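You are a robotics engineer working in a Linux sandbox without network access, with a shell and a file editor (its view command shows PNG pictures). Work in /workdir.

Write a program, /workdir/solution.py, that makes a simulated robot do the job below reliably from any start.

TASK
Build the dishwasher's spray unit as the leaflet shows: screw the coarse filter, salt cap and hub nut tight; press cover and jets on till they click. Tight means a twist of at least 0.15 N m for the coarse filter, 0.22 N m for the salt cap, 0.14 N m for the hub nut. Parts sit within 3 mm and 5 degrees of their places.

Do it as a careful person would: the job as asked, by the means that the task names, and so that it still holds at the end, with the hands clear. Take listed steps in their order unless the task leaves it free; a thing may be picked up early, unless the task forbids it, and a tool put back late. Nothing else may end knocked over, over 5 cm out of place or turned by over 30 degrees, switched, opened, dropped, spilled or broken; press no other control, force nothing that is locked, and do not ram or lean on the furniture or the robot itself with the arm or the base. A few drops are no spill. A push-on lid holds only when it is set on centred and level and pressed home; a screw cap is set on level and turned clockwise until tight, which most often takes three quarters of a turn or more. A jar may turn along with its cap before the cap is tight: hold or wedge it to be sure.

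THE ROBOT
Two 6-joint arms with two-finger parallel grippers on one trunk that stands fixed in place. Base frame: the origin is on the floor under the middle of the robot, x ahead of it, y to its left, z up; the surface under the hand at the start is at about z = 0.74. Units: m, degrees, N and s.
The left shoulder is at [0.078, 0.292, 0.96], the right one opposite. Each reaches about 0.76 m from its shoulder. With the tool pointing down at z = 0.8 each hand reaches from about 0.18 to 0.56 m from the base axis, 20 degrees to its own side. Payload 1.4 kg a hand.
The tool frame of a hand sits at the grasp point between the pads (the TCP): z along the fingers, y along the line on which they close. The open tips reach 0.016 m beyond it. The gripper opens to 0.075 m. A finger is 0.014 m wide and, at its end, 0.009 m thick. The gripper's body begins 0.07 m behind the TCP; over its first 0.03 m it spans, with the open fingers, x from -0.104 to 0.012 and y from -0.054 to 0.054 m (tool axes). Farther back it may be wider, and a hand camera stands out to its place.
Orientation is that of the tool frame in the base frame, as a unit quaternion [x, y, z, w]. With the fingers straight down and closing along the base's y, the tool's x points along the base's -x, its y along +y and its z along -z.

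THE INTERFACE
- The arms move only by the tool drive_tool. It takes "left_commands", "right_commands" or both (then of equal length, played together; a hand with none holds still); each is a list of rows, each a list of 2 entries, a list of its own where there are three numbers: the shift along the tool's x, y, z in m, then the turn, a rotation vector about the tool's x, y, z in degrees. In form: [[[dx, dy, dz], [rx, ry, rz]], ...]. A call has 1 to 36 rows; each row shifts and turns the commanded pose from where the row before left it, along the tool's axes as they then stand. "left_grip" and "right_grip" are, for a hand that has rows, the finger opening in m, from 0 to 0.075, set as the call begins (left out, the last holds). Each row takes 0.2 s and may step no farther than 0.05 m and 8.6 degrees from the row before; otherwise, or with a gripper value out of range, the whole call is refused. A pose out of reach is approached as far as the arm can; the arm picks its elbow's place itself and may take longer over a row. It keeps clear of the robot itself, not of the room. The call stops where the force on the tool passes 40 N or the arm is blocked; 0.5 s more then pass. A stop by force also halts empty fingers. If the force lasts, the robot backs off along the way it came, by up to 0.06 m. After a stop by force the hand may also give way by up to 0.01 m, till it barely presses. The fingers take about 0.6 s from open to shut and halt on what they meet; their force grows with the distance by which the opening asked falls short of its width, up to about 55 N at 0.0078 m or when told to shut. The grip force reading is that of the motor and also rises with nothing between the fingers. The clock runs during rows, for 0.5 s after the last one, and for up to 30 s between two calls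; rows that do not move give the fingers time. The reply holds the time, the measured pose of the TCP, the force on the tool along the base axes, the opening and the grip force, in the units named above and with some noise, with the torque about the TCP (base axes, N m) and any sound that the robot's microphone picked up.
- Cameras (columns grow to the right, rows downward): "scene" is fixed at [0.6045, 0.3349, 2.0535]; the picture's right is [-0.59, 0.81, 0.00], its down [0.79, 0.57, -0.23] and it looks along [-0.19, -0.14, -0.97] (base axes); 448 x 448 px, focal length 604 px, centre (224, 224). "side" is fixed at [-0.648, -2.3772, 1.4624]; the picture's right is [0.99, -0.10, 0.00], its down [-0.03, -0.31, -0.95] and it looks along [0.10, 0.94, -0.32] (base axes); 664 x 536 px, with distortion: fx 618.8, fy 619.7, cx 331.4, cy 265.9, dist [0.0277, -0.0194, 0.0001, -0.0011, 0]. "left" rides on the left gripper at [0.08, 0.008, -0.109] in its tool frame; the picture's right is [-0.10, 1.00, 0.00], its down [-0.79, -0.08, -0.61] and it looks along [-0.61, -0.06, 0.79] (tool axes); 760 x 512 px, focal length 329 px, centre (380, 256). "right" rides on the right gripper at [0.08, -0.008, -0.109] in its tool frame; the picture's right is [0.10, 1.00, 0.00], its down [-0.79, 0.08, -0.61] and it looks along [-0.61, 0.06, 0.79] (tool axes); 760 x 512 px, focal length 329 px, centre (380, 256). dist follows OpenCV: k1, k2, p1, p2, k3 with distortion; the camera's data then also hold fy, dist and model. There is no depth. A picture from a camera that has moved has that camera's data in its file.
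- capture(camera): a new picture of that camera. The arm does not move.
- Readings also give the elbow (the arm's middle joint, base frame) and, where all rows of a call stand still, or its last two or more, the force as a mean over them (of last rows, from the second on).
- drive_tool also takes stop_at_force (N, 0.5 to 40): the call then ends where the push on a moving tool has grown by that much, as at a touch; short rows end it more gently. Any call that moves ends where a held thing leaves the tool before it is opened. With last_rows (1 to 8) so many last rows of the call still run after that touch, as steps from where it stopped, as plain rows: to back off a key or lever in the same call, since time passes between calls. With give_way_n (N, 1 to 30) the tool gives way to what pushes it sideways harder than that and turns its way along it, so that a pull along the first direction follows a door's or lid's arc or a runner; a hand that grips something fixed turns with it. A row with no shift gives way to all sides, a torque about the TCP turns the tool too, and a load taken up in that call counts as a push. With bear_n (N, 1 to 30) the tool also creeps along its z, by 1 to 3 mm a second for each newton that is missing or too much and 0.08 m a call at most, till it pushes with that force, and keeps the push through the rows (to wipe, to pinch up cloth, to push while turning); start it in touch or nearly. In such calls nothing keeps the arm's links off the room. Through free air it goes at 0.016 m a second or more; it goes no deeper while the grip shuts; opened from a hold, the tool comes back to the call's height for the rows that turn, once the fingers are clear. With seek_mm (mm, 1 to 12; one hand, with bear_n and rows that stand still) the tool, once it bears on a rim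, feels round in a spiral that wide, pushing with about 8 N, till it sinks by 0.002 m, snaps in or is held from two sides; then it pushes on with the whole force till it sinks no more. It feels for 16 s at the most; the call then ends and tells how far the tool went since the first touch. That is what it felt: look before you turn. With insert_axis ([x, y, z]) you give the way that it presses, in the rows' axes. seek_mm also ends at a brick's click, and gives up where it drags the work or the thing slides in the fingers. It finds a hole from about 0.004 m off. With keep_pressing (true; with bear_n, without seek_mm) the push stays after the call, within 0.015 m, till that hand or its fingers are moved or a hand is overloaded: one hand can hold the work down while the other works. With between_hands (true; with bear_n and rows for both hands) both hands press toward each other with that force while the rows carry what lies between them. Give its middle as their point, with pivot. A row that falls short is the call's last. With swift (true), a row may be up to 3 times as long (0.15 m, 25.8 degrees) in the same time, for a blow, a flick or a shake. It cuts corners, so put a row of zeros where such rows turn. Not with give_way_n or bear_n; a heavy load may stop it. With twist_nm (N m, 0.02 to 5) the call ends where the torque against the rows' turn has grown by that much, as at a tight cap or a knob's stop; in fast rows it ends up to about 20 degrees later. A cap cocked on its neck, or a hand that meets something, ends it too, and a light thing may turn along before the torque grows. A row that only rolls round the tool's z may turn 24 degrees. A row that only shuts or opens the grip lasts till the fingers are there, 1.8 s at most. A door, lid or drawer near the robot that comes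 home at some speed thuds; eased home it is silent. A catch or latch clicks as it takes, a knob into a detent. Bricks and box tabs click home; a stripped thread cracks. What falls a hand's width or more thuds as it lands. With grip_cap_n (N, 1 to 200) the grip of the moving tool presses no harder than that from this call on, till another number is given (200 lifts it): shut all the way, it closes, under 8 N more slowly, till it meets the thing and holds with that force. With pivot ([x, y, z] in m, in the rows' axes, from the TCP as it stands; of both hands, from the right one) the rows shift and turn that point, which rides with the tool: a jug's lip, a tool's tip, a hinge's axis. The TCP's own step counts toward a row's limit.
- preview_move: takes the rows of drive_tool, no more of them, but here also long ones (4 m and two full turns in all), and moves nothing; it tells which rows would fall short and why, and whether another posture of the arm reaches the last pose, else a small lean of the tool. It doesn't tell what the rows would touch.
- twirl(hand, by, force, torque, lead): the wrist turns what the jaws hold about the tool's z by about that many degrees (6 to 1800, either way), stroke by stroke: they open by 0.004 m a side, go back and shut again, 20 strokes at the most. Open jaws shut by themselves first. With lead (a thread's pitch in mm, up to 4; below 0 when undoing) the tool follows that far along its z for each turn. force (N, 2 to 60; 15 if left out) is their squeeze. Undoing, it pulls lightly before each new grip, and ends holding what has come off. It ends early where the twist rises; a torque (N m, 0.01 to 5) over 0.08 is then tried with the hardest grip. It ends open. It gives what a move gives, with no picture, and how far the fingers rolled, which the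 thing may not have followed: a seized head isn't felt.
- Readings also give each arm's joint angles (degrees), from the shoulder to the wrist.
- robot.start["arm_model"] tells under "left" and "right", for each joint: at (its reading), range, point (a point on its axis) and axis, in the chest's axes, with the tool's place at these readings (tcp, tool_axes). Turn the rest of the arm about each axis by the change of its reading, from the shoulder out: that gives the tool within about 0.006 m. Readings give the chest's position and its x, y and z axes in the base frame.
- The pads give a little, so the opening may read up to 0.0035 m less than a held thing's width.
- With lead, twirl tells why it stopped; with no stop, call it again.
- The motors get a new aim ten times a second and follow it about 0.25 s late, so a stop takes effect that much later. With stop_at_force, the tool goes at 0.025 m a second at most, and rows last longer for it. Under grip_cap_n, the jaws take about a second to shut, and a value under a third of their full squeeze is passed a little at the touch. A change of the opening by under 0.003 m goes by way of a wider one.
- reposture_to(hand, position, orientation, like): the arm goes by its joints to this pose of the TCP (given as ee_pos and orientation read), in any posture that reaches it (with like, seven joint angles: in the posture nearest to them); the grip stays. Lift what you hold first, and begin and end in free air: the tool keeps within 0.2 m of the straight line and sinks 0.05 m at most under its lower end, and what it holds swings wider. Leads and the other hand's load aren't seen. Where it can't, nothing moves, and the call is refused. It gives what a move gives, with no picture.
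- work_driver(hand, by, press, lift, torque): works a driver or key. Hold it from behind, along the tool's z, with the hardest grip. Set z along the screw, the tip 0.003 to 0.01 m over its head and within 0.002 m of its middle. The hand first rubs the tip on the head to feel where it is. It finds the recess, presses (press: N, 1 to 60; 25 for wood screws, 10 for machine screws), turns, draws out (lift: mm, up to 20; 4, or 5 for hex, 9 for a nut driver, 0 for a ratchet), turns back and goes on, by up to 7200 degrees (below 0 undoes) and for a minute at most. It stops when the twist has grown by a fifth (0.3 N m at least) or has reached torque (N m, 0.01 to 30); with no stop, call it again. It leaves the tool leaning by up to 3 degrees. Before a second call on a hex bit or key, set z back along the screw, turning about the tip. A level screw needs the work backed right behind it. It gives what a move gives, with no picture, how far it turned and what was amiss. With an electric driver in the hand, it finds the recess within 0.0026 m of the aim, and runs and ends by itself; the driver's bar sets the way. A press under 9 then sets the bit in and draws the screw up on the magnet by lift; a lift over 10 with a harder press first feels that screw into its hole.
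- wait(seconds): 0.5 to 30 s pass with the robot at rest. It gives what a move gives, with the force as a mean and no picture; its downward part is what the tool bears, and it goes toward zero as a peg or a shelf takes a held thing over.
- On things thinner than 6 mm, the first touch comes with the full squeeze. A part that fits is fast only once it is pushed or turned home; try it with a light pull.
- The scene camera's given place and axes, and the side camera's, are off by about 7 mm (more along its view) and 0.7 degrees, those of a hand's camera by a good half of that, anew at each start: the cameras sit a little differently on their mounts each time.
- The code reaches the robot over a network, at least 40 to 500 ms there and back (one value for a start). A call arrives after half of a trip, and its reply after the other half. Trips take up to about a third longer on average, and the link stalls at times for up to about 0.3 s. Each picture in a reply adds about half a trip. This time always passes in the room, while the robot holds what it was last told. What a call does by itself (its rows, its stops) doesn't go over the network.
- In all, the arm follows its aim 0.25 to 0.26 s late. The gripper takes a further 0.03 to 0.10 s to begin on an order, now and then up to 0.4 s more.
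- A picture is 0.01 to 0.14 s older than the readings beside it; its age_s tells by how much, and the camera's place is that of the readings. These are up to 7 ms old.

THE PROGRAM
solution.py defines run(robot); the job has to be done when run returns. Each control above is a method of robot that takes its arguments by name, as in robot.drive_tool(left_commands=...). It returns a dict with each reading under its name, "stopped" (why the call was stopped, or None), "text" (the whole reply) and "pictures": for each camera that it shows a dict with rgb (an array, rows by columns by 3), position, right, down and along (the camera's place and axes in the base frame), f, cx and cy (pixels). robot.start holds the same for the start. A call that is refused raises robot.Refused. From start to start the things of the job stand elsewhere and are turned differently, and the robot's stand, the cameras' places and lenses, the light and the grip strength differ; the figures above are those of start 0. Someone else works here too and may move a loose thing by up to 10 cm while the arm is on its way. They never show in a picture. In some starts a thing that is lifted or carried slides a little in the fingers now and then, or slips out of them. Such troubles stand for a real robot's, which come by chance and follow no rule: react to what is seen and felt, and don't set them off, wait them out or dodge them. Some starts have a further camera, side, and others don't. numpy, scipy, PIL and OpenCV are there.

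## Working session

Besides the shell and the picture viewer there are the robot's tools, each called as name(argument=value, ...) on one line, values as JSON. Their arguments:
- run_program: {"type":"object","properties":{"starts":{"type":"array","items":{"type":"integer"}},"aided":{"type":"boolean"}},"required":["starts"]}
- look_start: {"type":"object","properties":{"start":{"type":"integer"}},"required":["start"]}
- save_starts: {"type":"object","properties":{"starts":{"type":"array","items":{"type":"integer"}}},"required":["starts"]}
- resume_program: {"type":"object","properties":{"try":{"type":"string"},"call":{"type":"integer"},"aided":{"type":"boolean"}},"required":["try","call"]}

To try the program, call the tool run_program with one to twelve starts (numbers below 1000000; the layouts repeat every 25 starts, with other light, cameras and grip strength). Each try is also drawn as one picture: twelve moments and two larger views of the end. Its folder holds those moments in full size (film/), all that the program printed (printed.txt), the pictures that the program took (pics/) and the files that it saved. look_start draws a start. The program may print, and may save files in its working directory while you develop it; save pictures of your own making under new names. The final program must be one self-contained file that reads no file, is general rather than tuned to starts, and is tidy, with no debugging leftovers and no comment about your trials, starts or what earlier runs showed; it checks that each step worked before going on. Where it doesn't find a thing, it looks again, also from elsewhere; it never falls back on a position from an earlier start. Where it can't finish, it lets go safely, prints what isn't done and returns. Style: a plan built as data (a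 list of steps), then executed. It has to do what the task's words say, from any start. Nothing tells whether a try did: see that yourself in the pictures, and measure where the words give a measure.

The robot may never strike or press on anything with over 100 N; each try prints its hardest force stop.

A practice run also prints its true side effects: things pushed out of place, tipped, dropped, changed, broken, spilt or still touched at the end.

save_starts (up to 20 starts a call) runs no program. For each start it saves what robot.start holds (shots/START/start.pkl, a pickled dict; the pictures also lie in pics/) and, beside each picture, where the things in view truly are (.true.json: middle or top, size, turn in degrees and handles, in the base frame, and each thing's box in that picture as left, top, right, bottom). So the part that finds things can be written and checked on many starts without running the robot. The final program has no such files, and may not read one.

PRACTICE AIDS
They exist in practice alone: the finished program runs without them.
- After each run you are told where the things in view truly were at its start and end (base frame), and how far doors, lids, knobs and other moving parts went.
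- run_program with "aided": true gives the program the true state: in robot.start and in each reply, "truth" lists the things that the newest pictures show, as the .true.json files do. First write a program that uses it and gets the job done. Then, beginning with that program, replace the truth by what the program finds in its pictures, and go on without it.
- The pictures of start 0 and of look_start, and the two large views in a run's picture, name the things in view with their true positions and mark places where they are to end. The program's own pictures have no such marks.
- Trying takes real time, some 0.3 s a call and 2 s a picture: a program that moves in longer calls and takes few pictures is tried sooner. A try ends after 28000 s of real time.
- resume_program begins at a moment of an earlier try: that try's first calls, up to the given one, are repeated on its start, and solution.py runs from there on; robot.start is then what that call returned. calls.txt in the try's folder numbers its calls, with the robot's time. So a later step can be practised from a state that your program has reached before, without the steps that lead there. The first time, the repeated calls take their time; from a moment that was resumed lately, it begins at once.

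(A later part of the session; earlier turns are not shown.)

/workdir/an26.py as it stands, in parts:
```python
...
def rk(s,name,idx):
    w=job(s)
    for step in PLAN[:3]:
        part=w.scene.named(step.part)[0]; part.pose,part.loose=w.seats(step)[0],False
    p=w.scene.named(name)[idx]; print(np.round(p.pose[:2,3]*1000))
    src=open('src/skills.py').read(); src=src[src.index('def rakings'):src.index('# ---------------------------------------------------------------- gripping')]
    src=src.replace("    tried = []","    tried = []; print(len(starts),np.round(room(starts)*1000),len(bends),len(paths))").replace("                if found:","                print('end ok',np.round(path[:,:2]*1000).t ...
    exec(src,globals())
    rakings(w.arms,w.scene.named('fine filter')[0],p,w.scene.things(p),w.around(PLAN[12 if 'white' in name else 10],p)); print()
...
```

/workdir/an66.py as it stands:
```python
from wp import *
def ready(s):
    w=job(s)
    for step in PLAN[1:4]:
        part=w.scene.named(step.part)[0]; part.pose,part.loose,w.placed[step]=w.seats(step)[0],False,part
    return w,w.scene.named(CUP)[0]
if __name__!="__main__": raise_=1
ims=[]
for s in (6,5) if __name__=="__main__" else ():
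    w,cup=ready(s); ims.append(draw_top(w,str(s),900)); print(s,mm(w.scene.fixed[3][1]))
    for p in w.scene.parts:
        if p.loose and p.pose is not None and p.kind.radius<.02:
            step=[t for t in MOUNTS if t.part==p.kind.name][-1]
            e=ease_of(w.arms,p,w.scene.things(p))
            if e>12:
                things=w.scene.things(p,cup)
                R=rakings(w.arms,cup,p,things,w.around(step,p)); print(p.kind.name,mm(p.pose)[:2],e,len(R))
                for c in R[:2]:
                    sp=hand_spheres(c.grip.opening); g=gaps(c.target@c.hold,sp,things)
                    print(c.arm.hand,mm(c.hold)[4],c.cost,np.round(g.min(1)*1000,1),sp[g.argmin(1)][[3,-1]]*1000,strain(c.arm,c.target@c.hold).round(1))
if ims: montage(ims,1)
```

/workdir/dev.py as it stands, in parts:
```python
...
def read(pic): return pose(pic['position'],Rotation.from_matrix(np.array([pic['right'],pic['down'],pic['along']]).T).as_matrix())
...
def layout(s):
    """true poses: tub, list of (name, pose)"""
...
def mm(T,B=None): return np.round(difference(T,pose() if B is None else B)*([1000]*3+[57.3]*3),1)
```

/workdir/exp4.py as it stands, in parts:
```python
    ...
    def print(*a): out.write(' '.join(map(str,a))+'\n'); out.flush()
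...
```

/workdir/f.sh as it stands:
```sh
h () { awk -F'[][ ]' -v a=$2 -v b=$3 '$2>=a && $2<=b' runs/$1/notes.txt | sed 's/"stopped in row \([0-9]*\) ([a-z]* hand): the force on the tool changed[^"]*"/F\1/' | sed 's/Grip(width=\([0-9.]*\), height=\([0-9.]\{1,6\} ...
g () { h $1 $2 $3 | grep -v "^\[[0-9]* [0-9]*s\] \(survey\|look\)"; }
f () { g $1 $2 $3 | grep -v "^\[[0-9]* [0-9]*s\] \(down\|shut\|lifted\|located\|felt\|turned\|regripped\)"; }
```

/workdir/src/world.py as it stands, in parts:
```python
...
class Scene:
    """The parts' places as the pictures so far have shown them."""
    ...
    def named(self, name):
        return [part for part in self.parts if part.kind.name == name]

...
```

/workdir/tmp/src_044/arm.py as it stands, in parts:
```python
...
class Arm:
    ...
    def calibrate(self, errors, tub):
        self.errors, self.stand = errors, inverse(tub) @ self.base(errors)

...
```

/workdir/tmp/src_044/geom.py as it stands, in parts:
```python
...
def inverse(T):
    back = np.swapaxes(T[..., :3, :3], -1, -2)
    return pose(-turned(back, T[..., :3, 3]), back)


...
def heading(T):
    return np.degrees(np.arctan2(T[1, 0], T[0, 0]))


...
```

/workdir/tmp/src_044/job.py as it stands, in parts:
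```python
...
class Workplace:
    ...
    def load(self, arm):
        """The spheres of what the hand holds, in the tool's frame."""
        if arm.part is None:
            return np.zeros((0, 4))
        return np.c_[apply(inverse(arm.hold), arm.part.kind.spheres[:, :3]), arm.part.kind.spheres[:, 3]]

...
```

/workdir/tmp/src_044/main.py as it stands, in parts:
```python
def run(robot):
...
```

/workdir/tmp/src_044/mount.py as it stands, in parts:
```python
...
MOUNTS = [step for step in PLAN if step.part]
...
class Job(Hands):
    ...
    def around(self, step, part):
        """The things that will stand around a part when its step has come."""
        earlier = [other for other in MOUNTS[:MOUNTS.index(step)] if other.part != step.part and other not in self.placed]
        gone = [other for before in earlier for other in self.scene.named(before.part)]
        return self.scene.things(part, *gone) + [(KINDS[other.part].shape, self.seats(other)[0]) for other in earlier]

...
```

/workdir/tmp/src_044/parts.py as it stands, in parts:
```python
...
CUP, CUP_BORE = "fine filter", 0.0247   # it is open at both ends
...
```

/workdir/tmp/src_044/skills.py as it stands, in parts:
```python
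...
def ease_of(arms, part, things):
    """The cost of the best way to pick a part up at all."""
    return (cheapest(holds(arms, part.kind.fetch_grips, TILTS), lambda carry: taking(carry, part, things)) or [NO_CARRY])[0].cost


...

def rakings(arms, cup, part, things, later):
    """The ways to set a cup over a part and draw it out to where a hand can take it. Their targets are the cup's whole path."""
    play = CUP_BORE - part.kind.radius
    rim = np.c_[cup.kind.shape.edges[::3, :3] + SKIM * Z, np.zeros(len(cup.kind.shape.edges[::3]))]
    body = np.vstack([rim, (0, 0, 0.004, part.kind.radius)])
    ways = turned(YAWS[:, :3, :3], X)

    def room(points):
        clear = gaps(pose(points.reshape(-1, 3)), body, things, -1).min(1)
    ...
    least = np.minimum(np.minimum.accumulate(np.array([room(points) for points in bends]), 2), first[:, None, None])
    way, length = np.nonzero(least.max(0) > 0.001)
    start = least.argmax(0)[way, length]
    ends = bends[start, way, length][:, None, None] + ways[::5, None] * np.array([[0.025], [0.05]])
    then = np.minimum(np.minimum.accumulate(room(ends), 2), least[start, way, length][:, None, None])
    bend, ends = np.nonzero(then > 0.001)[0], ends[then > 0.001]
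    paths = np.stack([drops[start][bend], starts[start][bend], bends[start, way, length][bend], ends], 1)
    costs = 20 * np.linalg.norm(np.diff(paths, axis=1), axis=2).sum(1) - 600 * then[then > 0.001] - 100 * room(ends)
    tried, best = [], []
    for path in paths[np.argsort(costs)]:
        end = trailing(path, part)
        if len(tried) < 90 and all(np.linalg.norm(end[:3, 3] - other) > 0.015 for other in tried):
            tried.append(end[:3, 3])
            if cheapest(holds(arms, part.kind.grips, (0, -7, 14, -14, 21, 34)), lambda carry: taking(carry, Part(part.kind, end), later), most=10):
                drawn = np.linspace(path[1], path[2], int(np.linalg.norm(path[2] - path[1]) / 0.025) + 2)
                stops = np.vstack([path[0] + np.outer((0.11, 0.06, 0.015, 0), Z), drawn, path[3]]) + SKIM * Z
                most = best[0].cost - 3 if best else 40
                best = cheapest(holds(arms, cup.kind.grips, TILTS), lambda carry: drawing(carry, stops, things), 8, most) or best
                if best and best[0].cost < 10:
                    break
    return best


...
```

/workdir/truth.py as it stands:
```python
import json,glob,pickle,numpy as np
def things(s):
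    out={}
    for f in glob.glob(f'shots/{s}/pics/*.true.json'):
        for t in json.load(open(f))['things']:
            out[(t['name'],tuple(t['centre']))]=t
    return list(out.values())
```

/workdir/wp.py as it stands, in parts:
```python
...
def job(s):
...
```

```bash
cd /workdir; cat src/parts.py; cat src/models.py
```

```text
# ---------------------------------------------------------------- the parts

RED, ORANGE, YELLOW, GREEN, BLUE = (0, 1, 0), (0, 0.5, 0.5), (0, 0, 0.9), (0, -1, 0), (0, -0.3, -0.8)
STEEL = (0.35, -0.4, -1.8)


def knob_shape(radius, height, bevel, cue):
    return Shape().cylinder(radius, 0, height, bevel=bevel, cue=cue)


def ring_shape(radius, bore, height, cue):
    shape = Shape().cylinder(radius, 0, height, bore=bore, cue=cue)
    shape.circle((0, 0, height), bore, hole=True, cue=cue)
    shape.circle((0, 0, 0), bore, hole=True, face=-1, cue=cue)
    return shape


CUP, CUP_BORE = "fine filter", 0.0247   # it is open at both ends


def fine_filter_shape():
    shape = Shape().cylinder(0.0282, 0.052, 0.0657, bore=CUP_BORE, bevel=0.0001, cue=BLUE, count=64)
    shape.circle((0, 0, 0.0657), CUP_BORE, hole=True, cue=BLUE)
    shape.circle((0, 0, 0), 0.0282, face=-1, cue=BLUE)
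    shape.tubes.append((0, 0, 0.024, 0.0275, 0, 0.052))
    return shape


def coarse_filter_shape(handle=True):
    shape = Shape().cylinder(0.0281, 0.040, 0.045, cue=STEEL, count=64).cylinder(0.0224, 0, 0.040, count=32)
    shape.circle((0, 0, 0.045), 0.0181, hole=True, crease=True, cue=LIGHT, count=32)
    shape.block((-0.0246, -0.006, 0.045), (0.0246, 0.006, 0.0557), count=16 * handle, bevel=0.0012)
    return shape


PLATE_HOLES, PLATE_HANDLE = ((-0.0452, 0.0292), (0.0502, 0.0152)), np.array([(-0.0072, -0.0424, 0.003), (0.031, -0.0292, 0.0187)])


def plate_shape():
    shape = Shape()
    shape.block((-0.0932, -0.0682, 0), (0.0932, 0.0682, 0.003), count=40, cue=GREY)
    shape.boxes.clear()
    for x, radius in PLATE_HOLES:
        shape.circle((x, 0, 0.003), radius, hole=True, crease=True, cue=STEEL)
    shape.block(*PLATE_HANDLE, count=10, bevel=0.001)
    shape.boxes.append(np.array([(-0.093, -0.068, 0), (0.093, 0.068, 0.002)]))
    return shape


BLADE = ((0.022, 0.0503, 0.140), (0.0186, 0.0208, 0.0126))
BLADE_TOP, HUB_TOP, PEG_TOP = 0.013, 0.016, 0.018


def spray_arm_shape():
    shape = Shape().cylinder(0.023, 0, HUB_TOP, bore=0.0094, bevel=0.002)
    shape.circle((0, 0, HUB_TOP), 0.0094, hole=True, crease=True, cue=LIGHT, count=32)
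    for end in (1, -1):
        for peg in PEGS:
            shape.cylinder(0.00385, BLADE_TOP, PEG_TOP, (end * peg, 0), bevel=0.0003, cue=DARK, count=12)
        for side, (height, face) in product((1, -1), ((BLADE_TOP, Z), (0.003, -Z))):
            corners = np.c_[np.transpose(BLADE) * (end, side), [height] * 3]
            for a, b, count in zip(corners, corners[1:], (5, 18)):
                shape.line(a, b, face, unit(np.cross(b - a, Z)) * -end * side, count, bevel=0.001)
        shape.line((end * 0.1492, -0.004, BLADE_TOP), (end * 0.1492, 0.004, BLADE_TOP), Z, end * X, 3, bevel=0.001)
    shape.boxes += [np.array([(-x, -y, 0.003), (x, y, BLADE_TOP - 0.001)]) for x, y in ((0.148, 0.011), (0.105, 0.015), (0.075, 0.018))]
    return shape


REST_TOP = 0.014


def rest_shape():
    shape = Shape()
    shape.block((-0.062, -0.032, 0), (0.062, 0.032, 0.004), count=24, cue=STEEL)
    shape.boxes.append(np.array([(-0.059, -0.009, 0), (0.059, 0.009, REST_TOP)]))
    return shape


@dataclass(frozen=True)
class Grip:
    """The fingers close on this width, over a point of the part and with their tips at a height above its foot."""
    width: float
    height: float
    yaws: tuple = ()      # of the tool against the part; none if any will do
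    xy: tuple = (0, 0)
    mounts: bool = True   # False if it only serves to fetch the part
    risk: float = 0       # its cost against the plainest grip
    roll: float = 0       # by which the fingers' line slopes till the part has lined up with them
    spare: float = 0.007  # by which the fingers open wider, at the least

    @property
    def opening(self):
        return self.width + max(self.spare, 0.18 * self.width)


@dataclass(frozen=True)
class Kind:
    name: str
    shape: Shape
    paint: tuple      # red against green, yellow against blue, and the tolerance, as shares of the brightness
    face: float       # the height of what is seen from above
    grips: tuple      # the plainest first
    period: int = 0   # the turn after which the part looks the same; 0 if it is round
    tipped: int = 0   # the degrees by which it has fallen over toward its x

    @cached_property
    def radius(self):
        return np.hypot(*self.shape.outline(100 * Z)[0][:, :2].T).max()

    @cached_property
    def fetch_grips(self):
        """All grips; for a round part also those off its middle, those at its top, and those with one finger higher than the other."""
        plain, grips = self.grips[-1], list(self.grips)
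        if plain.yaws:
            return grips
        heights = [plain.height] + [self.face - 0.007] * bool(self.face > plain.height + 0.011)
        for height, (aside, risk) in product(heights, ((0, 0), (0.003, 3), (-0.003, 5), (-0.005 - self.radius / 5, 14))):
            if aside or height > plain.height:
                grips.append(replace(plain, height=height, xy=(aside, 0), risk=plain.risk + risk + 5 * (height > plain.height)))
        for roll in 7, -7, 15, -15, 23, -23:
            sine = abs(np.sin(np.radians(roll)))
            low, high = 0.001 + (plain.opening / 2 + 0.004) * sine, self.face - 0.0045 - plain.width / 2 * sine
            if low <= high:
                grips.append(replace(plain, height=float(np.clip(plain.height, low, high)), roll=roll, risk=3 + abs(roll) / 2))
        return grips

    @cached_property
    def spheres(self):
        """Rows of centre and radius that roughly fill the part."""
        step = min(0.008, self.radius / 2)
        across = np.arange(-int(self.radius / step), int(self.radius / step) + 1)[::1 if self.radius < 0.02 else 2] * step
        grid = np.stack(np.meshgrid(across, across, np.arange(step, 0.07, 2 * step)), -1).reshape(-1, 3)
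        grid = grid[self.shape.distance(grid) < step * 0.9]
        return np.c_[grid, np.full(len(grid), step)]


WHITE_PAINT, STEEL_PAINT, ORANGE_PAINT, BLUE_PAINT = (-0.004, -0.009, 0.07), (-0.012, -0.026, 0.036), (0.22, 0.24, 0.1), (-0.10, -0.26, 0.1)
ACROSS, ALONG = (0, 180), (90, 270, 70, 110, 250, 290)
BLADE_GRIPS = tuple(grip for end in (1, -1) for grip in (
    Grip(0.0077, BLADE_TOP + 0.0005, ALONG, (end * PEGS[1], 0), False, 5), Grip(0.0275, 0.003, ACROSS, (end * 0.13, 0), False, 10)))
KINDS = {kind.name: kind for kind in (
    Kind("mesh plate", plate_shape(), STEEL_PAINT, 0.003, (Grip(0.012, 0.005, ACROSS, (0.010, -0.036)), Grip(0.038, 0.005, (90, 270), (0.012, -0.036), risk=3)), 360),
    Kind("spray arm", spray_arm_shape(), STEEL_PAINT, BLADE_TOP, (Grip(0.046, 0.004, ACROSS), *BLADE_GRIPS), 180),
    Kind("washer rest", rest_shape(), (-0.038, -0.003, 0.036), 0.004, (), 180),
    Kind("fine filter", fine_filter_shape(), BLUE_PAINT, 0.066, (Grip(0.056, 0.057),)),
    Kind("coarse filter", coarse_filter_shape(), STEEL_PAINT, 0.046, (Grip(0.012, 0.0475, ACROSS), Grip(0.056, 0.034, mounts=False, risk=3)), 180),
    Kind("salt cap", knob_shape(0.026, 0.020, 0.0024, GREEN), (-0.26, 0.03, 0.1), 0.020, (Grip(0.052, 0.005),)),
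    Kind("salt seal", ring_shape(0.026, 0.021, 0.005, ORANGE), ORANGE_PAINT, 0.005, (Grip(0.052, 0.0005),)),
    Kind("bearing washer", ring_shape(0.017, 0.010, 0.006, YELLOW), (0.065, 0.28, 0.09), 0.006, (Grip(0.034, 0.0005),)),
    Kind("hub nut", knob_shape(0.0165, 0.018, 0.0024, BLUE), BLUE_PAINT, 0.018, (Grip(0.033, 0.004),)),
    Kind("pump cover", knob_shape(0.016, 0.016, 0.0018, ANY), WHITE_PAINT, 0.016, (Grip(0.032, 0.004),)),
    Kind("drain valve", knob_shape(0.009, 0.022, 0.002, RED), (0.37, 0.21, 0.08), 0.022, (Grip(0.018, 0.014),)),
    Kind("orange jet", knob_shape(0.008, 0.016, 0.0018, ORANGE), ORANGE_PAINT, 0.016, (Grip(0.016, 0.004),)),
    Kind("white jet", knob_shape(0.008, 0.013, 0.0015, ANY), WHITE_PAINT, 0.013, (Grip(0.016, 0.003),)))}



def stance(kind, degrees):
    """The pose of a part that rests on the bench tipped that far toward x, with its middle over the origin."""
    at = pose(rotation=turn(Y, float(degrees))) @ pose(-kind.shape.bounds[1, 2] / 2 * Z)
    rims = kind.shape.edges[kind.shape.edges[:, 6:9].any(1)]
    return shifted(at, -np.min(apply(at, rims[:, :3])[:, 2] - rims[:, 12]) * Z)


def fallen(kind, degrees, shape=None, paint=None):
    """A round part as it is seen and gripped on its side or on its head."""
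    at, plain, height = stance(kind, degrees), kind.grips[-1], kind.shape.bounds[1, 2]
    lying = degrees < 180
    x, _, z = apply(at, (min(plain.height + 0.008, height - 0.007) if lying else height / 2) * Z)
    grips = Grip(plain.width, max(0.001, z - 0.008), ACROSS * lying, (float(x), 0)),
    grips += (Grip(height, grips[0].height, (90, 270), risk=3),) if lying and height < 0.03 else ()
    return Kind(kind.name, Toppled(shape or kind.shape, at), paint or kind.paint, 1.5 * z if lying else height, grips, 360 * lying, degrees)


# How each part can come to rest: upright, on its side and on its head.
POSTURES = {name: [kind] for name, kind in KINDS.items()}
POSTURES["coarse filter"].append(fallen(KINDS["coarse filter"], 82, coarse_filter_shape(handle=False)))
POSTURES[CUP] += [fallen(KINDS[CUP], 90, paint=(-0.06, -0.15, 0.13)), fallen(KINDS[CUP], 180)]
for knob in "salt cap", "hub nut", "pump cover", "drain valve", "orange jet", "white jet":
    POSTURES[knob] += [fallen(KINDS[knob], 90), fallen(KINDS[knob], 180)]
# What tells a part's ends apart: a dark and a light ring on it, each as radius and height, and the colour channel that shows them.
MARKS = {CUP: ((0.0282, 0.056), (0.0282, 0.010), 0), "salt cap": ((0.018, 0), (0.0235, 0), 1), "hub nut": ((0.007, 0), (0.013, 0), 2),
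         "pump cover": ((0.007, 0), (0.014, 0), 1), "orange jet": ((0.0028, 0), (0.0064, 0), 0), "white jet": ((0.0028, 0), (0.0064, 0), 1)}


def end_over_end(kind, at):
    """The posture and the pose with the same outline but the ends swapped."""
    return POSTURES[kind.name][2 - kind.tipped // 90], at @ pose(rotation=turn(Z, 180.0))


# The tub's frame stands on the bench under the post, with y toward the sump. Each part's frame is under its middle.
BENCH = 0.74
NECK, SUMP, DRAIN = (0, -0.078), (0, 0.095), (-0.036, 0.040)
BELLY, FLOOR, DECK, PLATE_TOP, RIM, NECK_TOP, SHOULDER, POST_TOP = 0.020, 0.056, 0.075, 0.078, 0.0815, 0.0935, 0.098, 0.132
PEGS = (0.130, 0.072)


def tub_shape():
    shape, side, near, step, far = Shape(), 0.075, -0.110, -0.050, 0.150
    for s in (1, -1):
        shape.line((s * side, near, DECK), (s * side, step - 0.003, DECK), Z, s * X, 12, cue=DARK)
        shape.line((s * side, step, RIM), (s * side, far, RIM), Z, s * X, 36, cue=DARK, bevel=0.0027)
        shape.line((s * side, near, BELLY), (s * side, near, DECK), -Y, s * X, 6, cue=DARK)
        shape.boxes.append(np.sort([(s * 0.0735, step, BELLY), (s * 0.067, far - 0.0015, RIM - 0.0015)], axis=0))
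    shape.line((-side, near, DECK), (side, near, DECK), Z, -Y, 28, cue=DARK)
    shape.line((-side, far, RIM), (side, far, RIM), Z, Y, 28, cue=DARK, bevel=0.0027)
    shape.boxes += [np.array(box) for box in (
        ((-side, near, BELLY), (side, step, DECK)), ((-side, step, BELLY), (side, far, FLOOR)),
        ((-0.0735, step, BELLY), (0.0735, step + 0.008, RIM - 0.0015)),
        ((-0.0735, far - 0.008, BELLY), (0.0735, far - 0.0015, RIM - 0.0015)))]
    shape.cylinder(0.0201, DECK, NECK_TOP, NECK, bevel=0.0017, cue=LIGHT, foot=False)
    shape.circle((*NECK, NECK_TOP), 0.016, hole=True, crease=True, cue=LIGHT)
    shape.cylinder(0.014, FLOOR, SHOULDER, bevel=0.0015, cue=LIGHT, foot=False, count=32)
    shape.cylinder(0.009, SHOULDER - 0.003, POST_TOP, bevel=0.0007, cue=LIGHT, foot=False, count=32)
    shape.circle((*SUMP, FLOOR), 0.0284, hole=True, crease=True, cue=LIGHT)
    shape.circle((*DRAIN, FLOOR), 0.0095, hole=True, crease=True, cue=LIGHT, count=24)
    return shape


TIP = 0.016   # from the grasp point to the fingertips
# One finger's outline as its own camera sees it, in the tool's frame with the fingers shut.
FINGER = np.array([(-44.0, 1.65, -28), (-7.8, -0.2, 15), (4.7, 0.1, 16.3), (5.6, 2.6, 16), (5.7, 7.3, -11.3), (6.4, 22.8, -50)]) / 1000


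def finger_corners(width, side):
    return (FINGER + (0, width / 2, 0)) * (1, side, 1)


def fingers_shape(width):
    shape = Shape()
    for side in (1, -1):
        corners = finger_corners(width, side)
        for start, end, count in zip(corners, corners[1:], (13, 4, 1, 8, 12)):
            points = start + np.arange(1, count + 1)[:, None] / (count + 2 if count > 12 else count + 1) * (end - start)
            shape.edge(points, side * unit(end - start), np.zeros(3), np.zeros(3), cue=DARK)
    return shape


def hand_spheres(width):
    """Rows of centre and radius that fill the stepped fingers, the gripper's body, the camera and the wrist."""
    finger = np.array([(x, y, z, r) for y, z, r, xs in (
        (4.7, 11.5, 4.5, (-2.8, 3.2)), (5, 1, 4.8, (-27, -18, -8, 3)),
        (7, -17, 5, (-45,)), (15, -17, 5, (-45, -29, -13, 3.5)),
        (11, -39, 7, (-73,)), (20.5, -39, 7, (-73, -54, -35, -15, 4.5)),
        (12, -55, 8, (-88,)), (20, -55, 8, (-88, 3.5))) for x in xs]) + (0, 500 * width, 0, 0)
    body = [(x, y, -74, 17) for x in np.linspace(-91, -1, 5) for y in np.linspace(-41, 41, 4)]
    behind = [(82, -10, -104, 20), (82, 10, -104, 20), (84, 0, -126, 24), (40, 0, -125, 24), (-44, 0, -135, 64), (-44, 0, -195, 60), (-44, 0, -255, 60)]
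    return np.vstack([finger, finger * (1, -1, 1, 1), body, behind]) / 1000


TUB = tub_shape()
HAND = Shape([((-0.11, -0.06, -0.3), (0.1, 0.06, -0.05)), ((-0.07, -0.045, -0.05), (0.01, 0.045, TIP))])   # as the other hand must avoid it
# What else stands around the tub: its feet and hose, the wall, the next kit, and the leaflets, which lean away.
FIXTURES = Shape(
    boxes=[((-0.101, -0.102, 0), (0.101, -0.076, 0.007)), ((-0.101, 0.114, 0), (-0.05, 0.141, 0.007)), ((0.05, 0.114, 0), (0.101, 0.141, 0.007)),
           ((0.07, 0.049, 0.024), (0.100, 0.071, 0.046)), ((-1, 0.402, 0), (0.6, 0.5, 1)), ((0.008, -0.495, 0), (0.108, -0.425, 0.08)),
           ((-0.2, -0.9, 0), (0.3, -0.475, 0.08)), ((0.125, -0.5, 0), (0.225, -0.43, 0.02))],
    tubes=[(-0.05, -0.41, 0, 0.021, 0, 0.05)])
LEAFLETS = Shape(boxes=[((0, -0.22, -0.05), (0.3, 0.27, 0.33)), ((0, -0.9, -0.05), (0.3, -0.40, 0.33))]), pose((0.280, 0, 0), turn(Y, 34.0))
BENCH_EDGE = -0.131   # along x
AREA = (-0.19, -0.46), (0.30, 0.40)
# The robot's trunk in its base frame: a slab, a mast and the feet of both arms.
TRUNK = Shape(boxes=[((-0.08, -0.43, 0.795), (0.1665, 0.43, 0.865))], tubes=[(x, y, 0, 0.055, 0.86, 1.2) for x, y in ((0, 0), (0.06, 0.3), (0.06, -0.3))])
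```

```bash
cd /workdir; cat > an73.py <<'E'
from wp import *
def from_look(run,call):
    s=int(run.split('start')[1]); d=pickle.load(open(f'runs/{run}/look_{call:04d}.pkl','rb'))
    w=job(s%25); tub=d['tub']; w.calibration.place=np.r_[tub[:2,3],heading(tub)]
    for a,e in zip(w.arms,d['errors']): a.calibrate(e,tub)
    S=w.scene=Scene(inverse(tub))
    for p,T,l in zip(S.parts,d['poses'],d['loose']): p.pose,p.loose=T,l
    for k,j in d['placed']: w.placed[MOUNTS[k]]=S.parts[j]
    return w
if __name__=='__main__':
    w=from_look(sys.argv[1],int(sys.argv[2])); cup=w.scene.named(CUP)[0]
    print('trunk',mm(w.scene.fixed[3][1]), 'true', mm(inverse(layout(int(sys.argv[1].split('start')[1]))[0])))
    for p in w.scene.parts:
        if p.loose: print(p.kind.name, p.pose is not None and mm(p.pose)[:3])
        if p.loose and p.pose is not None and p.kind.radius<.02:
            step=[t for t in MOUNTS if t.part==p.kind.name][-1]
            e=ease_of(w.arms,p,w.scene.things(p)); print('  ease',e,ease_of(w.arms,p,w.around(step,p)))
            if e>12:
                things=w.scene.things(p,cup); t=time.time()
                R_=rakings(w.arms,cup,p,things,w.around(step,p)); print('  rakes',len(R_),'%.0fs'%(time.time()-t))
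                for c in R_[:2]: print('   ',c.arm.hand,c.cost,[(mm(T)[[0,1,5]]).round().astype(int).tolist() for T in c.target[3:]])
E
python3 an73.py 044_start160 179; python3 -c "
from dev import *
tub,P=layout(10)
for n,T in P: print(n,mm(inverse(tub)@T)[:3])"
```

```text
trunk [-310.1  -83.5 -740.     0.     0.    -0.2] true [-310.  -85. -740.    0.    0.    0.]
spray arm [201.4 235.2   0. ]
washer rest [  -5.2 -229.5    0. ]
fine filter [133.3   0.8   0. ]
coarse filter [ 188.1 -185.     0. ]
salt cap [ 194.4 -318.6    0. ]
salt seal [  -3.9 -196.    14. ]
bearing washer [  -6.7 -270.1   14. ]
  ease 1.47968015533706 1.4790705163526414
hub nut [ 132.5 -394.5    0. ]
  ease 2.3942736574850745 2.3942736574850745
orange jet [-126.8   39.     0. ]
  ease 1000.0 1000.0
  rakes 0 8s
orange jet [ -85.5 -127.7    0. ]
  ease 5.4900040379339865 5.619021843872038
white jet [  79.5 -293.1    0. ]
  ease 2.31285173705548 2.31285173705548
white jet [  68.2 -140.7    0. ]
  ease 2.583058885601832 3.8330916187971433
drain valve [ -25. -324.    0.]
mesh plate [ 30. 249.   0.]
fine filter [131.   1.   0.]
salt seal [  -2. -193.   14.]
bearing washer [  -5. -267.   14.]
spray arm [200. 237.   0.]
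pump cover [-116. -261.    0.]
coarse filter [ 188. -182.    0.]
salt cap [ 195. -314.    0.]
hub nut [ 134. -390.    0.]
orange jet [ -85. -128.    0.]
orange jet [-127.   39.    0.]
white jet [  69. -139.    0.]
white jet [  81. -291.    0.]
crumb catcher [ -50. -410.    0.]
trap body [  58. -460.    0.]
trap bottom [ -50. -500.    0.]
```

```bash
cd /workdir; . f.sh; grep -n "=====\|FAIL\|rake" runs/044_start154/notes.txt | sed 's/Grip(width=\([0-9.]*\), height=\([0-9.]\{1,6\}\)[0-9]*.*xy=\(([^)]*)\).*roll=\([-0-9]*\)[^)]*)/w\1 h\2 \3 r\4/' | cut -c1-170
```

```text
10:[27 56s] ===== drain valve 4.5 right w0.018 h0.014 (0, 0) r0 tilt 0 0 [ -49.8 -167.     0.     0.    -0.   -48. ] [-36.  40.  44.]
26:[58 122s] ===== pump cover 5.2 left w0.032 h0.004 (0, 0) r0 tilt 10 0 [171.7 -33.    0.    0.   -0.  -54. ] [-36.  40.  58.]
60:[129 245s] FAILURE press pump cover it does not go home 
64:[141 272s] ===== pump cover 5.3 left w0.032 h0.004 (0, 0) r0 tilt 0 0 [214.4 320.3   0.    0.    0.  -30.2] [-36.  40.  58.]
98:[207 387s] FAILURE press pump cover it does not go home 
103:[219 417s] ===== pump cover 9.8 left w0.032 h0.004 (0, 0) r0 tilt 10 0 [214.9 300.1   0.   -0.   -0.  -90. ] [-36.  40.  58.]
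117:[244 461s] ===== mesh plate 34.8 left w0.038 h0.005 (0.012, -0.036) r0 tilt 7 0 [-24.8 288.2   0.   -0.   -0.  -16.3] [ -9. 280.   0.]
126:[265 514s] ===== mesh plate 25.4 left w0.012 h0.005 (0.01, -0.036) r0 tilt 20 0 [-10.  279.5   0.    0.    0.   95.9] [ 0. 50. 78.]
141:[294 571s] ===== fine filter 7.5 right w0.056 h0.057 (0, 0) r0 tilt 7 0 [ 224.4 -111.     0.    -0.    -0.   144. ] [ -91. -160.    0.]
150:[325 640s] ===== fine filter 2.3 left w0.056 h0.057 (0, 0) r0 tilt 0 0 [ -90.2 -160.2    0.     0.     0.   -12.1] [[-111.   54.  119.]
170:[340 677s] rake True [-111.3   53.7   69.     0.     0.     0. ] [-0.4 -0.6  0.  -0.2  0.2  0.3] [-0.4, 0.1, -0.2]
171:[341 681s] rake True [-111.3   53.7   24.     0.     0.     0. ] [-0.7  0.5 -1.3  0.1 -0.1 -0.1] [0.7, 0.2, -0.1]
172:[342 682s] rake True [-111.3   53.7    9.     0.     0.     0. ] [ 0.3 -0.1  0.6  0.2  0.1 -0.1] [0.7, 0.4, 0.6]
173:[343 683s] rake True [-111.3   53.7    9.     0.     0.     0. ] [ 0.4  0.1  0.1 -0.   0.2  0.2] [0.8, -0.6, -1.3]
174:[344 685s] rake True [-111.3   75.1    9.     0.     0.     0. ] [-0.3  0.6 -0.9 -0.  -0.   0.1] [0.2, -1.0, -0.1]
175:[345 688s] rake True [-111.3   96.6    9.     0.     0.     0. ] [ 0.2 -0.1  0.5 -0.1 -0.2 -0.4] [1.4, -0.7, -0.5]
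176:[346 690s] rake True [-111.3  118.     9.     0.     0.     0. ] [ 0.3 -0.   0.3  0.  -0.1  0.2] [1.2, -2.7, -2.1]
177:[347 692s] rake True [-111.3  139.4    9.     0.     0.     0. ] [-0.3  0.7 -0.3  0.1  0.   0.2] [0.0, -0.8, -1.5]
178:[348 694s] rake True [-111.3  160.9    9.     0.     0.     0. ] [ 0.  -0.3 -0.5  0.1  0.1 -0.2] [3.0, -1.3, -2.0]
179:[349 696s] rake True [-111.3  182.3    9.     0.     0.     0. ] [-0.6 -0.7 -0.1  0.2 -0.   0. ] [1.0, 0.1, -0.5]
180:[351 702s] rake True [-111.3  203.7    9.     0.     0.    12. ] [-0.9  0.4 -0.2 -0.1  0.2 -0.1] [-1.2, -0.5, -0.4]
181:[354 707s] rake True [-68.  228.7   9.    0.    0.   12. ] [ 0.   0.2 -0.5 -0.2  0.2  0.1] [-2.2, -0.1, -0.2]
185:[364 723s] ===== fine filter 1.6 left w0.056 h0.057 (0, 0) r0 tilt 0 0 [  9.4 259.2   0.    0.    0.   -0.1] [[-112.  -16.  119.]
203:[376 753s] rake True [-111.7  -16.3   69.     0.     0.     0. ] [ 0.6  0.6 -1.  -0.1 -0.2  0.3] [-0.5, -0.4, 0.1]
204:[377 757s] rake True [-111.7  -16.3   24.     0.     0.     0. ] [-0.3 -0.3 -0.8  0.2  0.1  0.1] [0.3, -0.6, 1.4]
205:[379 759s] rake True [-111.7  -16.3    9.     0.     0.     0. ] [ 0.2  0.7 -0.   0.1  0.2 -0.4] [-1.0, 1.4, 0.0]
206:[380 760s] rake True [-111.7  -16.3    9.     0.     0.     0. ] [ 0.  -0.2 -1.   0.2 -0.2  0.1] [2.4, -2.8, -0.8]
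207:[382 763s] rake True [-111.7  -37.3    9.     0.     0.     0. ] [-0.3  0.8 -0.6  0.3  0.1  0.1] [-1.3, 0.5, -0.5]
208:[383 765s] rake True [-111.7  -58.3    9.     0.     0.     0. ] [-0.2 -0.1  0.8 -0.1 -0.  -0. ] [0.1, 1.4, -0.6]
209:[385 768s] rake True [-111.7  -79.3    9.     0.     0.     0. ] [-0.2  0.3 -0.  -0.   0.1  0.3] [-0.3, -1.5, -0.4]
210:[391 775s] rake True [-111.7 -100.3    9.     0.     0.     0. ] [-0.5  1.  -0.9  0.2  0.1 -0. ] [-0.3, 1.1, -0.4]
211:[397 782s] rake True [-111.7 -121.3    9.     0.     0.     0. ] [ 0.  -0.9  3.  -0.5 -0.2  0.1] [1.2, -1.0, 5.3]
214:[401 790s] rake True [ -86.7 -164.6    9.     0.     0.     0. ] [-0.4  0.3 -0.2  0.   0.  -0.2] [0.6, -1.9, -0.1]
218:[412 812s] ===== fine filter 3.0 left w0.056 h0.057 (0, 0) r0 tilt 0 0 [  9.  259.3   0.    0.    0.   24. ] [ 0. 95. 23.]
234:[446 860s] ===== coarse filter 5.0 left w0.012 h0.0475 (0, 0) r0 tilt 10 195 [242.9 140.5   0.   -0.   -0.  179.8] [ 0. 95. 48.]
256:[493 948s] ===== salt seal 2.6 right w0.052 h0.0005 (0, 0) r0 tilt 0 0 [ -24.3 -251.6   14.     0.    -0.    36. ] [  0. -78.  78.]
272:[527 998s] ===== salt cap 4.2 right w0.052 h0.005 (0, 0) r0 tilt 10 195 [ 200.  -216.4    0.     0.    -0.    18. ] [  0. -78.  83.]
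297:[589 1132s] ===== bearing washer 1.9 right w0.034 h0.0005 (0, 0) r0 tilt 0 0 [ -28.7 -325.5   14.    -0.     0.    48. ] [  0.   0. 101.]
312:[631 1192s] ===== spray arm 2.5 left w0.046 h0.004 (0, 0) r0 tilt 0 0 [146.9 159.3   0.    0.    0.   98.3] [  0.   0. 107.]
327:[660 1241s] ===== hub nut 3.1 right w0.033 h0.004 (0, 0) r0 tilt 0 195 [ 140.6 -335.8    0.     0.    -0.     6. ] [  0.   0. 123.]
379:[783 1564s] ===== orange jet 3.6 left w0.016 h0.004 (0, 0) r0 tilt 0 0 [-82.5 220.4   0.    0.    0.   72. ] [ -0. 130. 120.]
399:[819 1631s] ===== orange jet 2.6 right w0.016 h0.004 (0, 0) r0 tilt 0 0 [   4.5 -183.7    0.    -0.    -0.   -48. ] [   1. -130.  120.]
419:[861 1707s] ===== white jet 10.2 right w0.016 h0.003 (0, 0) r0 tilt 21 0 [ -95.  -150.1    0.     0.     0.   -54. ] [  69. -340.    0.]
421:[865 1724s] FAILURE press white jet it is not where it was 
423:[866 1732s] FAILURE press white jet no hand can bring it to its place 
425:[867 1736s] FAILURE press white jet no hand can bring it to its place 
429:[871 1751s] FAILURE press white jet no hand can bring it to its place 
431:[871 1751s] FAILURE press white jet no hand can bring it to its place 
433:[871 1751s] FAILURE press white jet no hand can bring it to its place 
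435:[871 1751s] FAILURE press white jet no hand can bring it to its place 
437:[871 1751s] FAILURE press white jet no hand can bring it to its place 
```

```bash
cd /workdir; cat > an74.py <<'E'
from an73 import *
import dev
src=open('src/skills.py').read()
f=src[src.index('def rakings'):src.index('# ------',src.index('def rakings'))]
f=f.replace("    tried, best = [], []","    tried, best = [], []; print('paths',len(paths),'first',first.max(),drops[0],starts[0], 'ends y',np.unique((ends[:,1]*1000/20).round()*20))")
f=f.replace("                if best and best[0]","                print(np.round(path[:,:2]*1000).tolist(), best and best[0].cost)\n                if best and best[0]")
exec(f)
for w in from_look(sys.argv[1],int(sys.argv[2])), :
    cup=w.scene.named(CUP)[0]; p=w.scene.named('orange jet')[0]; step=[t for t in MOUNTS if t.part==p.kind.name][-1]
    rakings(w.arms,cup,p,w.scene.things(p,cup),w.around(step,p))
    print([a.errors.round(3) for a in w.arms])
from an66 import ready
w,cup=ready(10); p=w.scene.named('orange jet')[1]; print(mm(p.pose))
rakings(w.arms,cup,p,w.scene.things(p,cup),w.around(step,p))
E
python3 an74.py 044_start160 179
```

```text
paths 202 first 0.0030431716925538657 [-0.11  0.04  0.  ] [-0.11  0.04  0.  ] ends y [-100.  -80.  -60.  -40.  -20.    0.   20.   40.   60.   80.  100.  120.  140.  160.  180.  200.  220.  240.  260.  280.  300.  320.  340.]
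[[-112.0, 38.0], [-112.0, 38.0], [-112.0, 203.0], [-68.0, 228.0]] []
[[-112.0, 38.0], [-112.0, 38.0], [-112.0, 218.0], [-68.0, 243.0]] []
[[-112.0, 38.0], [-112.0, 38.0], [-112.0, 233.0], [-68.0, 258.0]] []
[[-112.0, 38.0], [-112.0, 38.0], [-112.0, 248.0], [-68.0, 273.0]] []
[[-112.0, 38.0], [-112.0, 38.0], [-112.0, 203.0], [-62.0, 203.0]] []
[[-112.0, 38.0], [-112.0, 38.0], [-112.0, 278.0], [-68.0, 303.0]] []
[[-112.0, 38.0], [-112.0, 38.0], [-112.0, 293.0], [-68.0, 318.0]] []
[[-112.0, 38.0], [-112.0, 38.0], [-112.0, 293.0], [-87.0, 336.0]] []
[array([ 0.48,  0.1 , -0.02, -1.27,  2.29, -2.33, -0.  ,  0.  ,  0.  ,  0.  , -0.  , -0.  ,  0.  ,  0.  , -0.  ,  0.  , -0.01, -0.  ]), array([ 0.02,  0.29, -0.3 ,  1.68, -0.41, -3.95,  0.  , -0.  ,  0.  , -0.  , -0.  ,  0.  ,  0.  , -0.  , -0.  ,  0.01,  0.  , -0.  ])]
[-127.   39.    0.    0.    0.  -26.]
paths 203 first 0.003153847685444862 [-0.11  0.04  0.  ] [-0.11  0.04  0.  ] ends y [-100.  -80.  -60.  -40.  -20.    0.   20.   40.   60.   80.  100.  120.  140.  160.  180.  200.  220.  240.  260.  280.  300.  320.  340.]
[[-112.0, 39.0], [-111.0, 39.0], [-111.0, 204.0], [-68.0, 229.0]] []
[[-112.0, 39.0], [-111.0, 39.0], [-111.0, 219.0], [-68.0, 244.0]] []
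[[-112.0, 39.0], [-111.0, 39.0], [-111.0, 174.0], [-86.0, 217.0]] 32.88920302062837
[[-112.0, 39.0], [-111.0, 39.0], [-111.0, 159.0], [-86.0, 202.0]] 5.330465138641649
```

```bash
cd /workdir; . f.sh; h 044_start154 364 412; sed -n 383,402p runs/044_start154/calls.txt | cut -c1-260; ls runs/044_start154 | grep -v "^look\|^v0"; cat zoom.py
```

```text
[364 723s] ===== fine filter 1.6 left w0.056 h0.057 (0, 0) r0 tilt 0 0 [  9.4 259.2   0.    0.    0.   -0.1] [[-112.  -16.  119.]
[367 732s] look left tub 0.95 37 [-0.6  0.  -0.7  0.1  0.  -0.2]
[367 732s] located fine filter [-0.9 -1.1 -0.   0.   0.   0. ]
[370 738s] down [-0.3 -0.  -0.3 -0.3  0.  -0.1]
[371 740s] shut 0.0548 31.5 [-2.6 -0.3 -2.1 -0.3  0.4 -0.2]
[372 742s] lifted 0.0548 [0. 0. 0.] []
[375 749s] look left tub 0.91 124 [ 0.4 -0.  -0.4  0.1  0.1  0. ]
[375 749s] in hand 0.91 81 / 0.91 81 [-0.6 -0.   0.  -0.1 -0.3 -0. ] [-0.6 -0.   0.1 -0.2 -0.3 -0. ]
[376 753s] rake True [-111.7  -16.3   69.     0.     0.     0. ] [ 0.6  0.6 -1.  -0.1 -0.2  0.3] [-0.5, -0.4, 0.1]
[377 757s] rake True [-111.7  -16.3   24.     0.     0.     0. ] [-0.3 -0.3 -0.8  0.2  0.1  0.1] [0.3, -0.6, 1.4]
[379 759s] rake True [-111.7  -16.3    9.     0.     0.     0. ] [ 0.2  0.7 -0.   0.1  0.2 -0.4] [-1.0, 1.4, 0.0]
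[380 760s] rake True [-111.7  -16.3    9.     0.     0.     0. ] [ 0.  -0.2 -1.   0.2 -0.2  0.1] [2.4, -2.8, -0.8]
[382 763s] rake True [-111.7  -37.3    9.     0.     0.     0. ] [-0.3  0.8 -0.6  0.3  0.1  0.1] [-1.3, 0.5, -0.5]
[383 765s] rake True [-111.7  -58.3    9.     0.     0.     0. ] [-0.2 -0.1  0.8 -0.1 -0.  -0. ] [0.1, 1.4, -0.6]
[385 768s] rake True [-111.7  -79.3    9.     0.     0.     0. ] [-0.2  0.3 -0.  -0.   0.1  0.3] [-0.3, -1.5, -0.4]
[391 775s] rake True [-111.7 -100.3    9.     0.     0.     0. ] [-0.5  1.  -0.9  0.2  0.1 -0. ] [-0.3, 1.1, -0.4]
[397 782s] rake True [-111.7 -121.3    9.     0.     0.     0. ] [ 0.  -0.9  3.  -0.5 -0.2  0.1] [1.2, -1.0, 5.3]
[399 787s] approach False [ 3.8 -5.7 -1.5 -1.3 -0.9  0.1] [0.1, 0.9, -1.3]
[400 789s] approach False [-1.   0.   0.2 -0.1  0.  -0.1] [0.9, -2.5, 0.3]
[401 790s] rake True [ -86.7 -164.6    9.     0.     0.     0. ] [-0.4  0.3 -0.2  0.   0.  -0.2] [0.6, -1.9, -0.1]
[407 803s] look left tub 1.00 26 [-0.5  0.  -0.5  0.1  0.  -0.1]
[407 803s] in hand 0.93 83 / 0.92 82 [-0.1  0.   0.2 -0.1 -0.  -0. ] [-0.2  0.1  0.3 -0.2 -0.1 -0. ]
[409 808s] aside [F7] [-0.2 -0.7  0.2 -0.3  0.4  0. ]
[412 812s] ===== fine filter 3.0 left w0.056 h0.057 (0, 0) r0 tilt 0 0 [  9.  259.3   0.    0.    0.   24. ] [ 0. 95. 23.]
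383 765.3 s drive_tool
384 767.4 s drive_tool
385 768.3 s drive_tool
386 770.4 s drive_tool
387 771.3 s drive_tool
388 772.2 s drive_tool
389 773.1 s drive_tool
390 774.0 s drive_tool
391 774.9 s drive_tool
392 777.0 s drive_tool
393 778.0 s drive_tool
394 779.1 s drive_tool
395 780.0 s drive_tool
396 780.9 s drive_tool
397 781.8 s drive_tool
398 785.5 s drive_tool
399 787.2 s drive_tool
400 788.6 s drive_tool
401 789.5 s drive_tool
402 790.4 s drive_tool
calls.txt
film
film.png
notes.txt
pics
printed.txt
solution.py
from dev import *
fs=sys.argv[1:]
ims=[]
for f in fs:
    f=sorted(glob.glob('runs/'+f+'*'))[-1]
    im=cv2.imread(f); im=im[90:240,175:325]
    ims.append(cv2.putText(cv2.resize(im,None,fx=3,fy=3,interpolation=cv2.INTER_CUBIC),f[5:],(4,18),0,.5,(0,0,255),1))
montage(ims,3)
```

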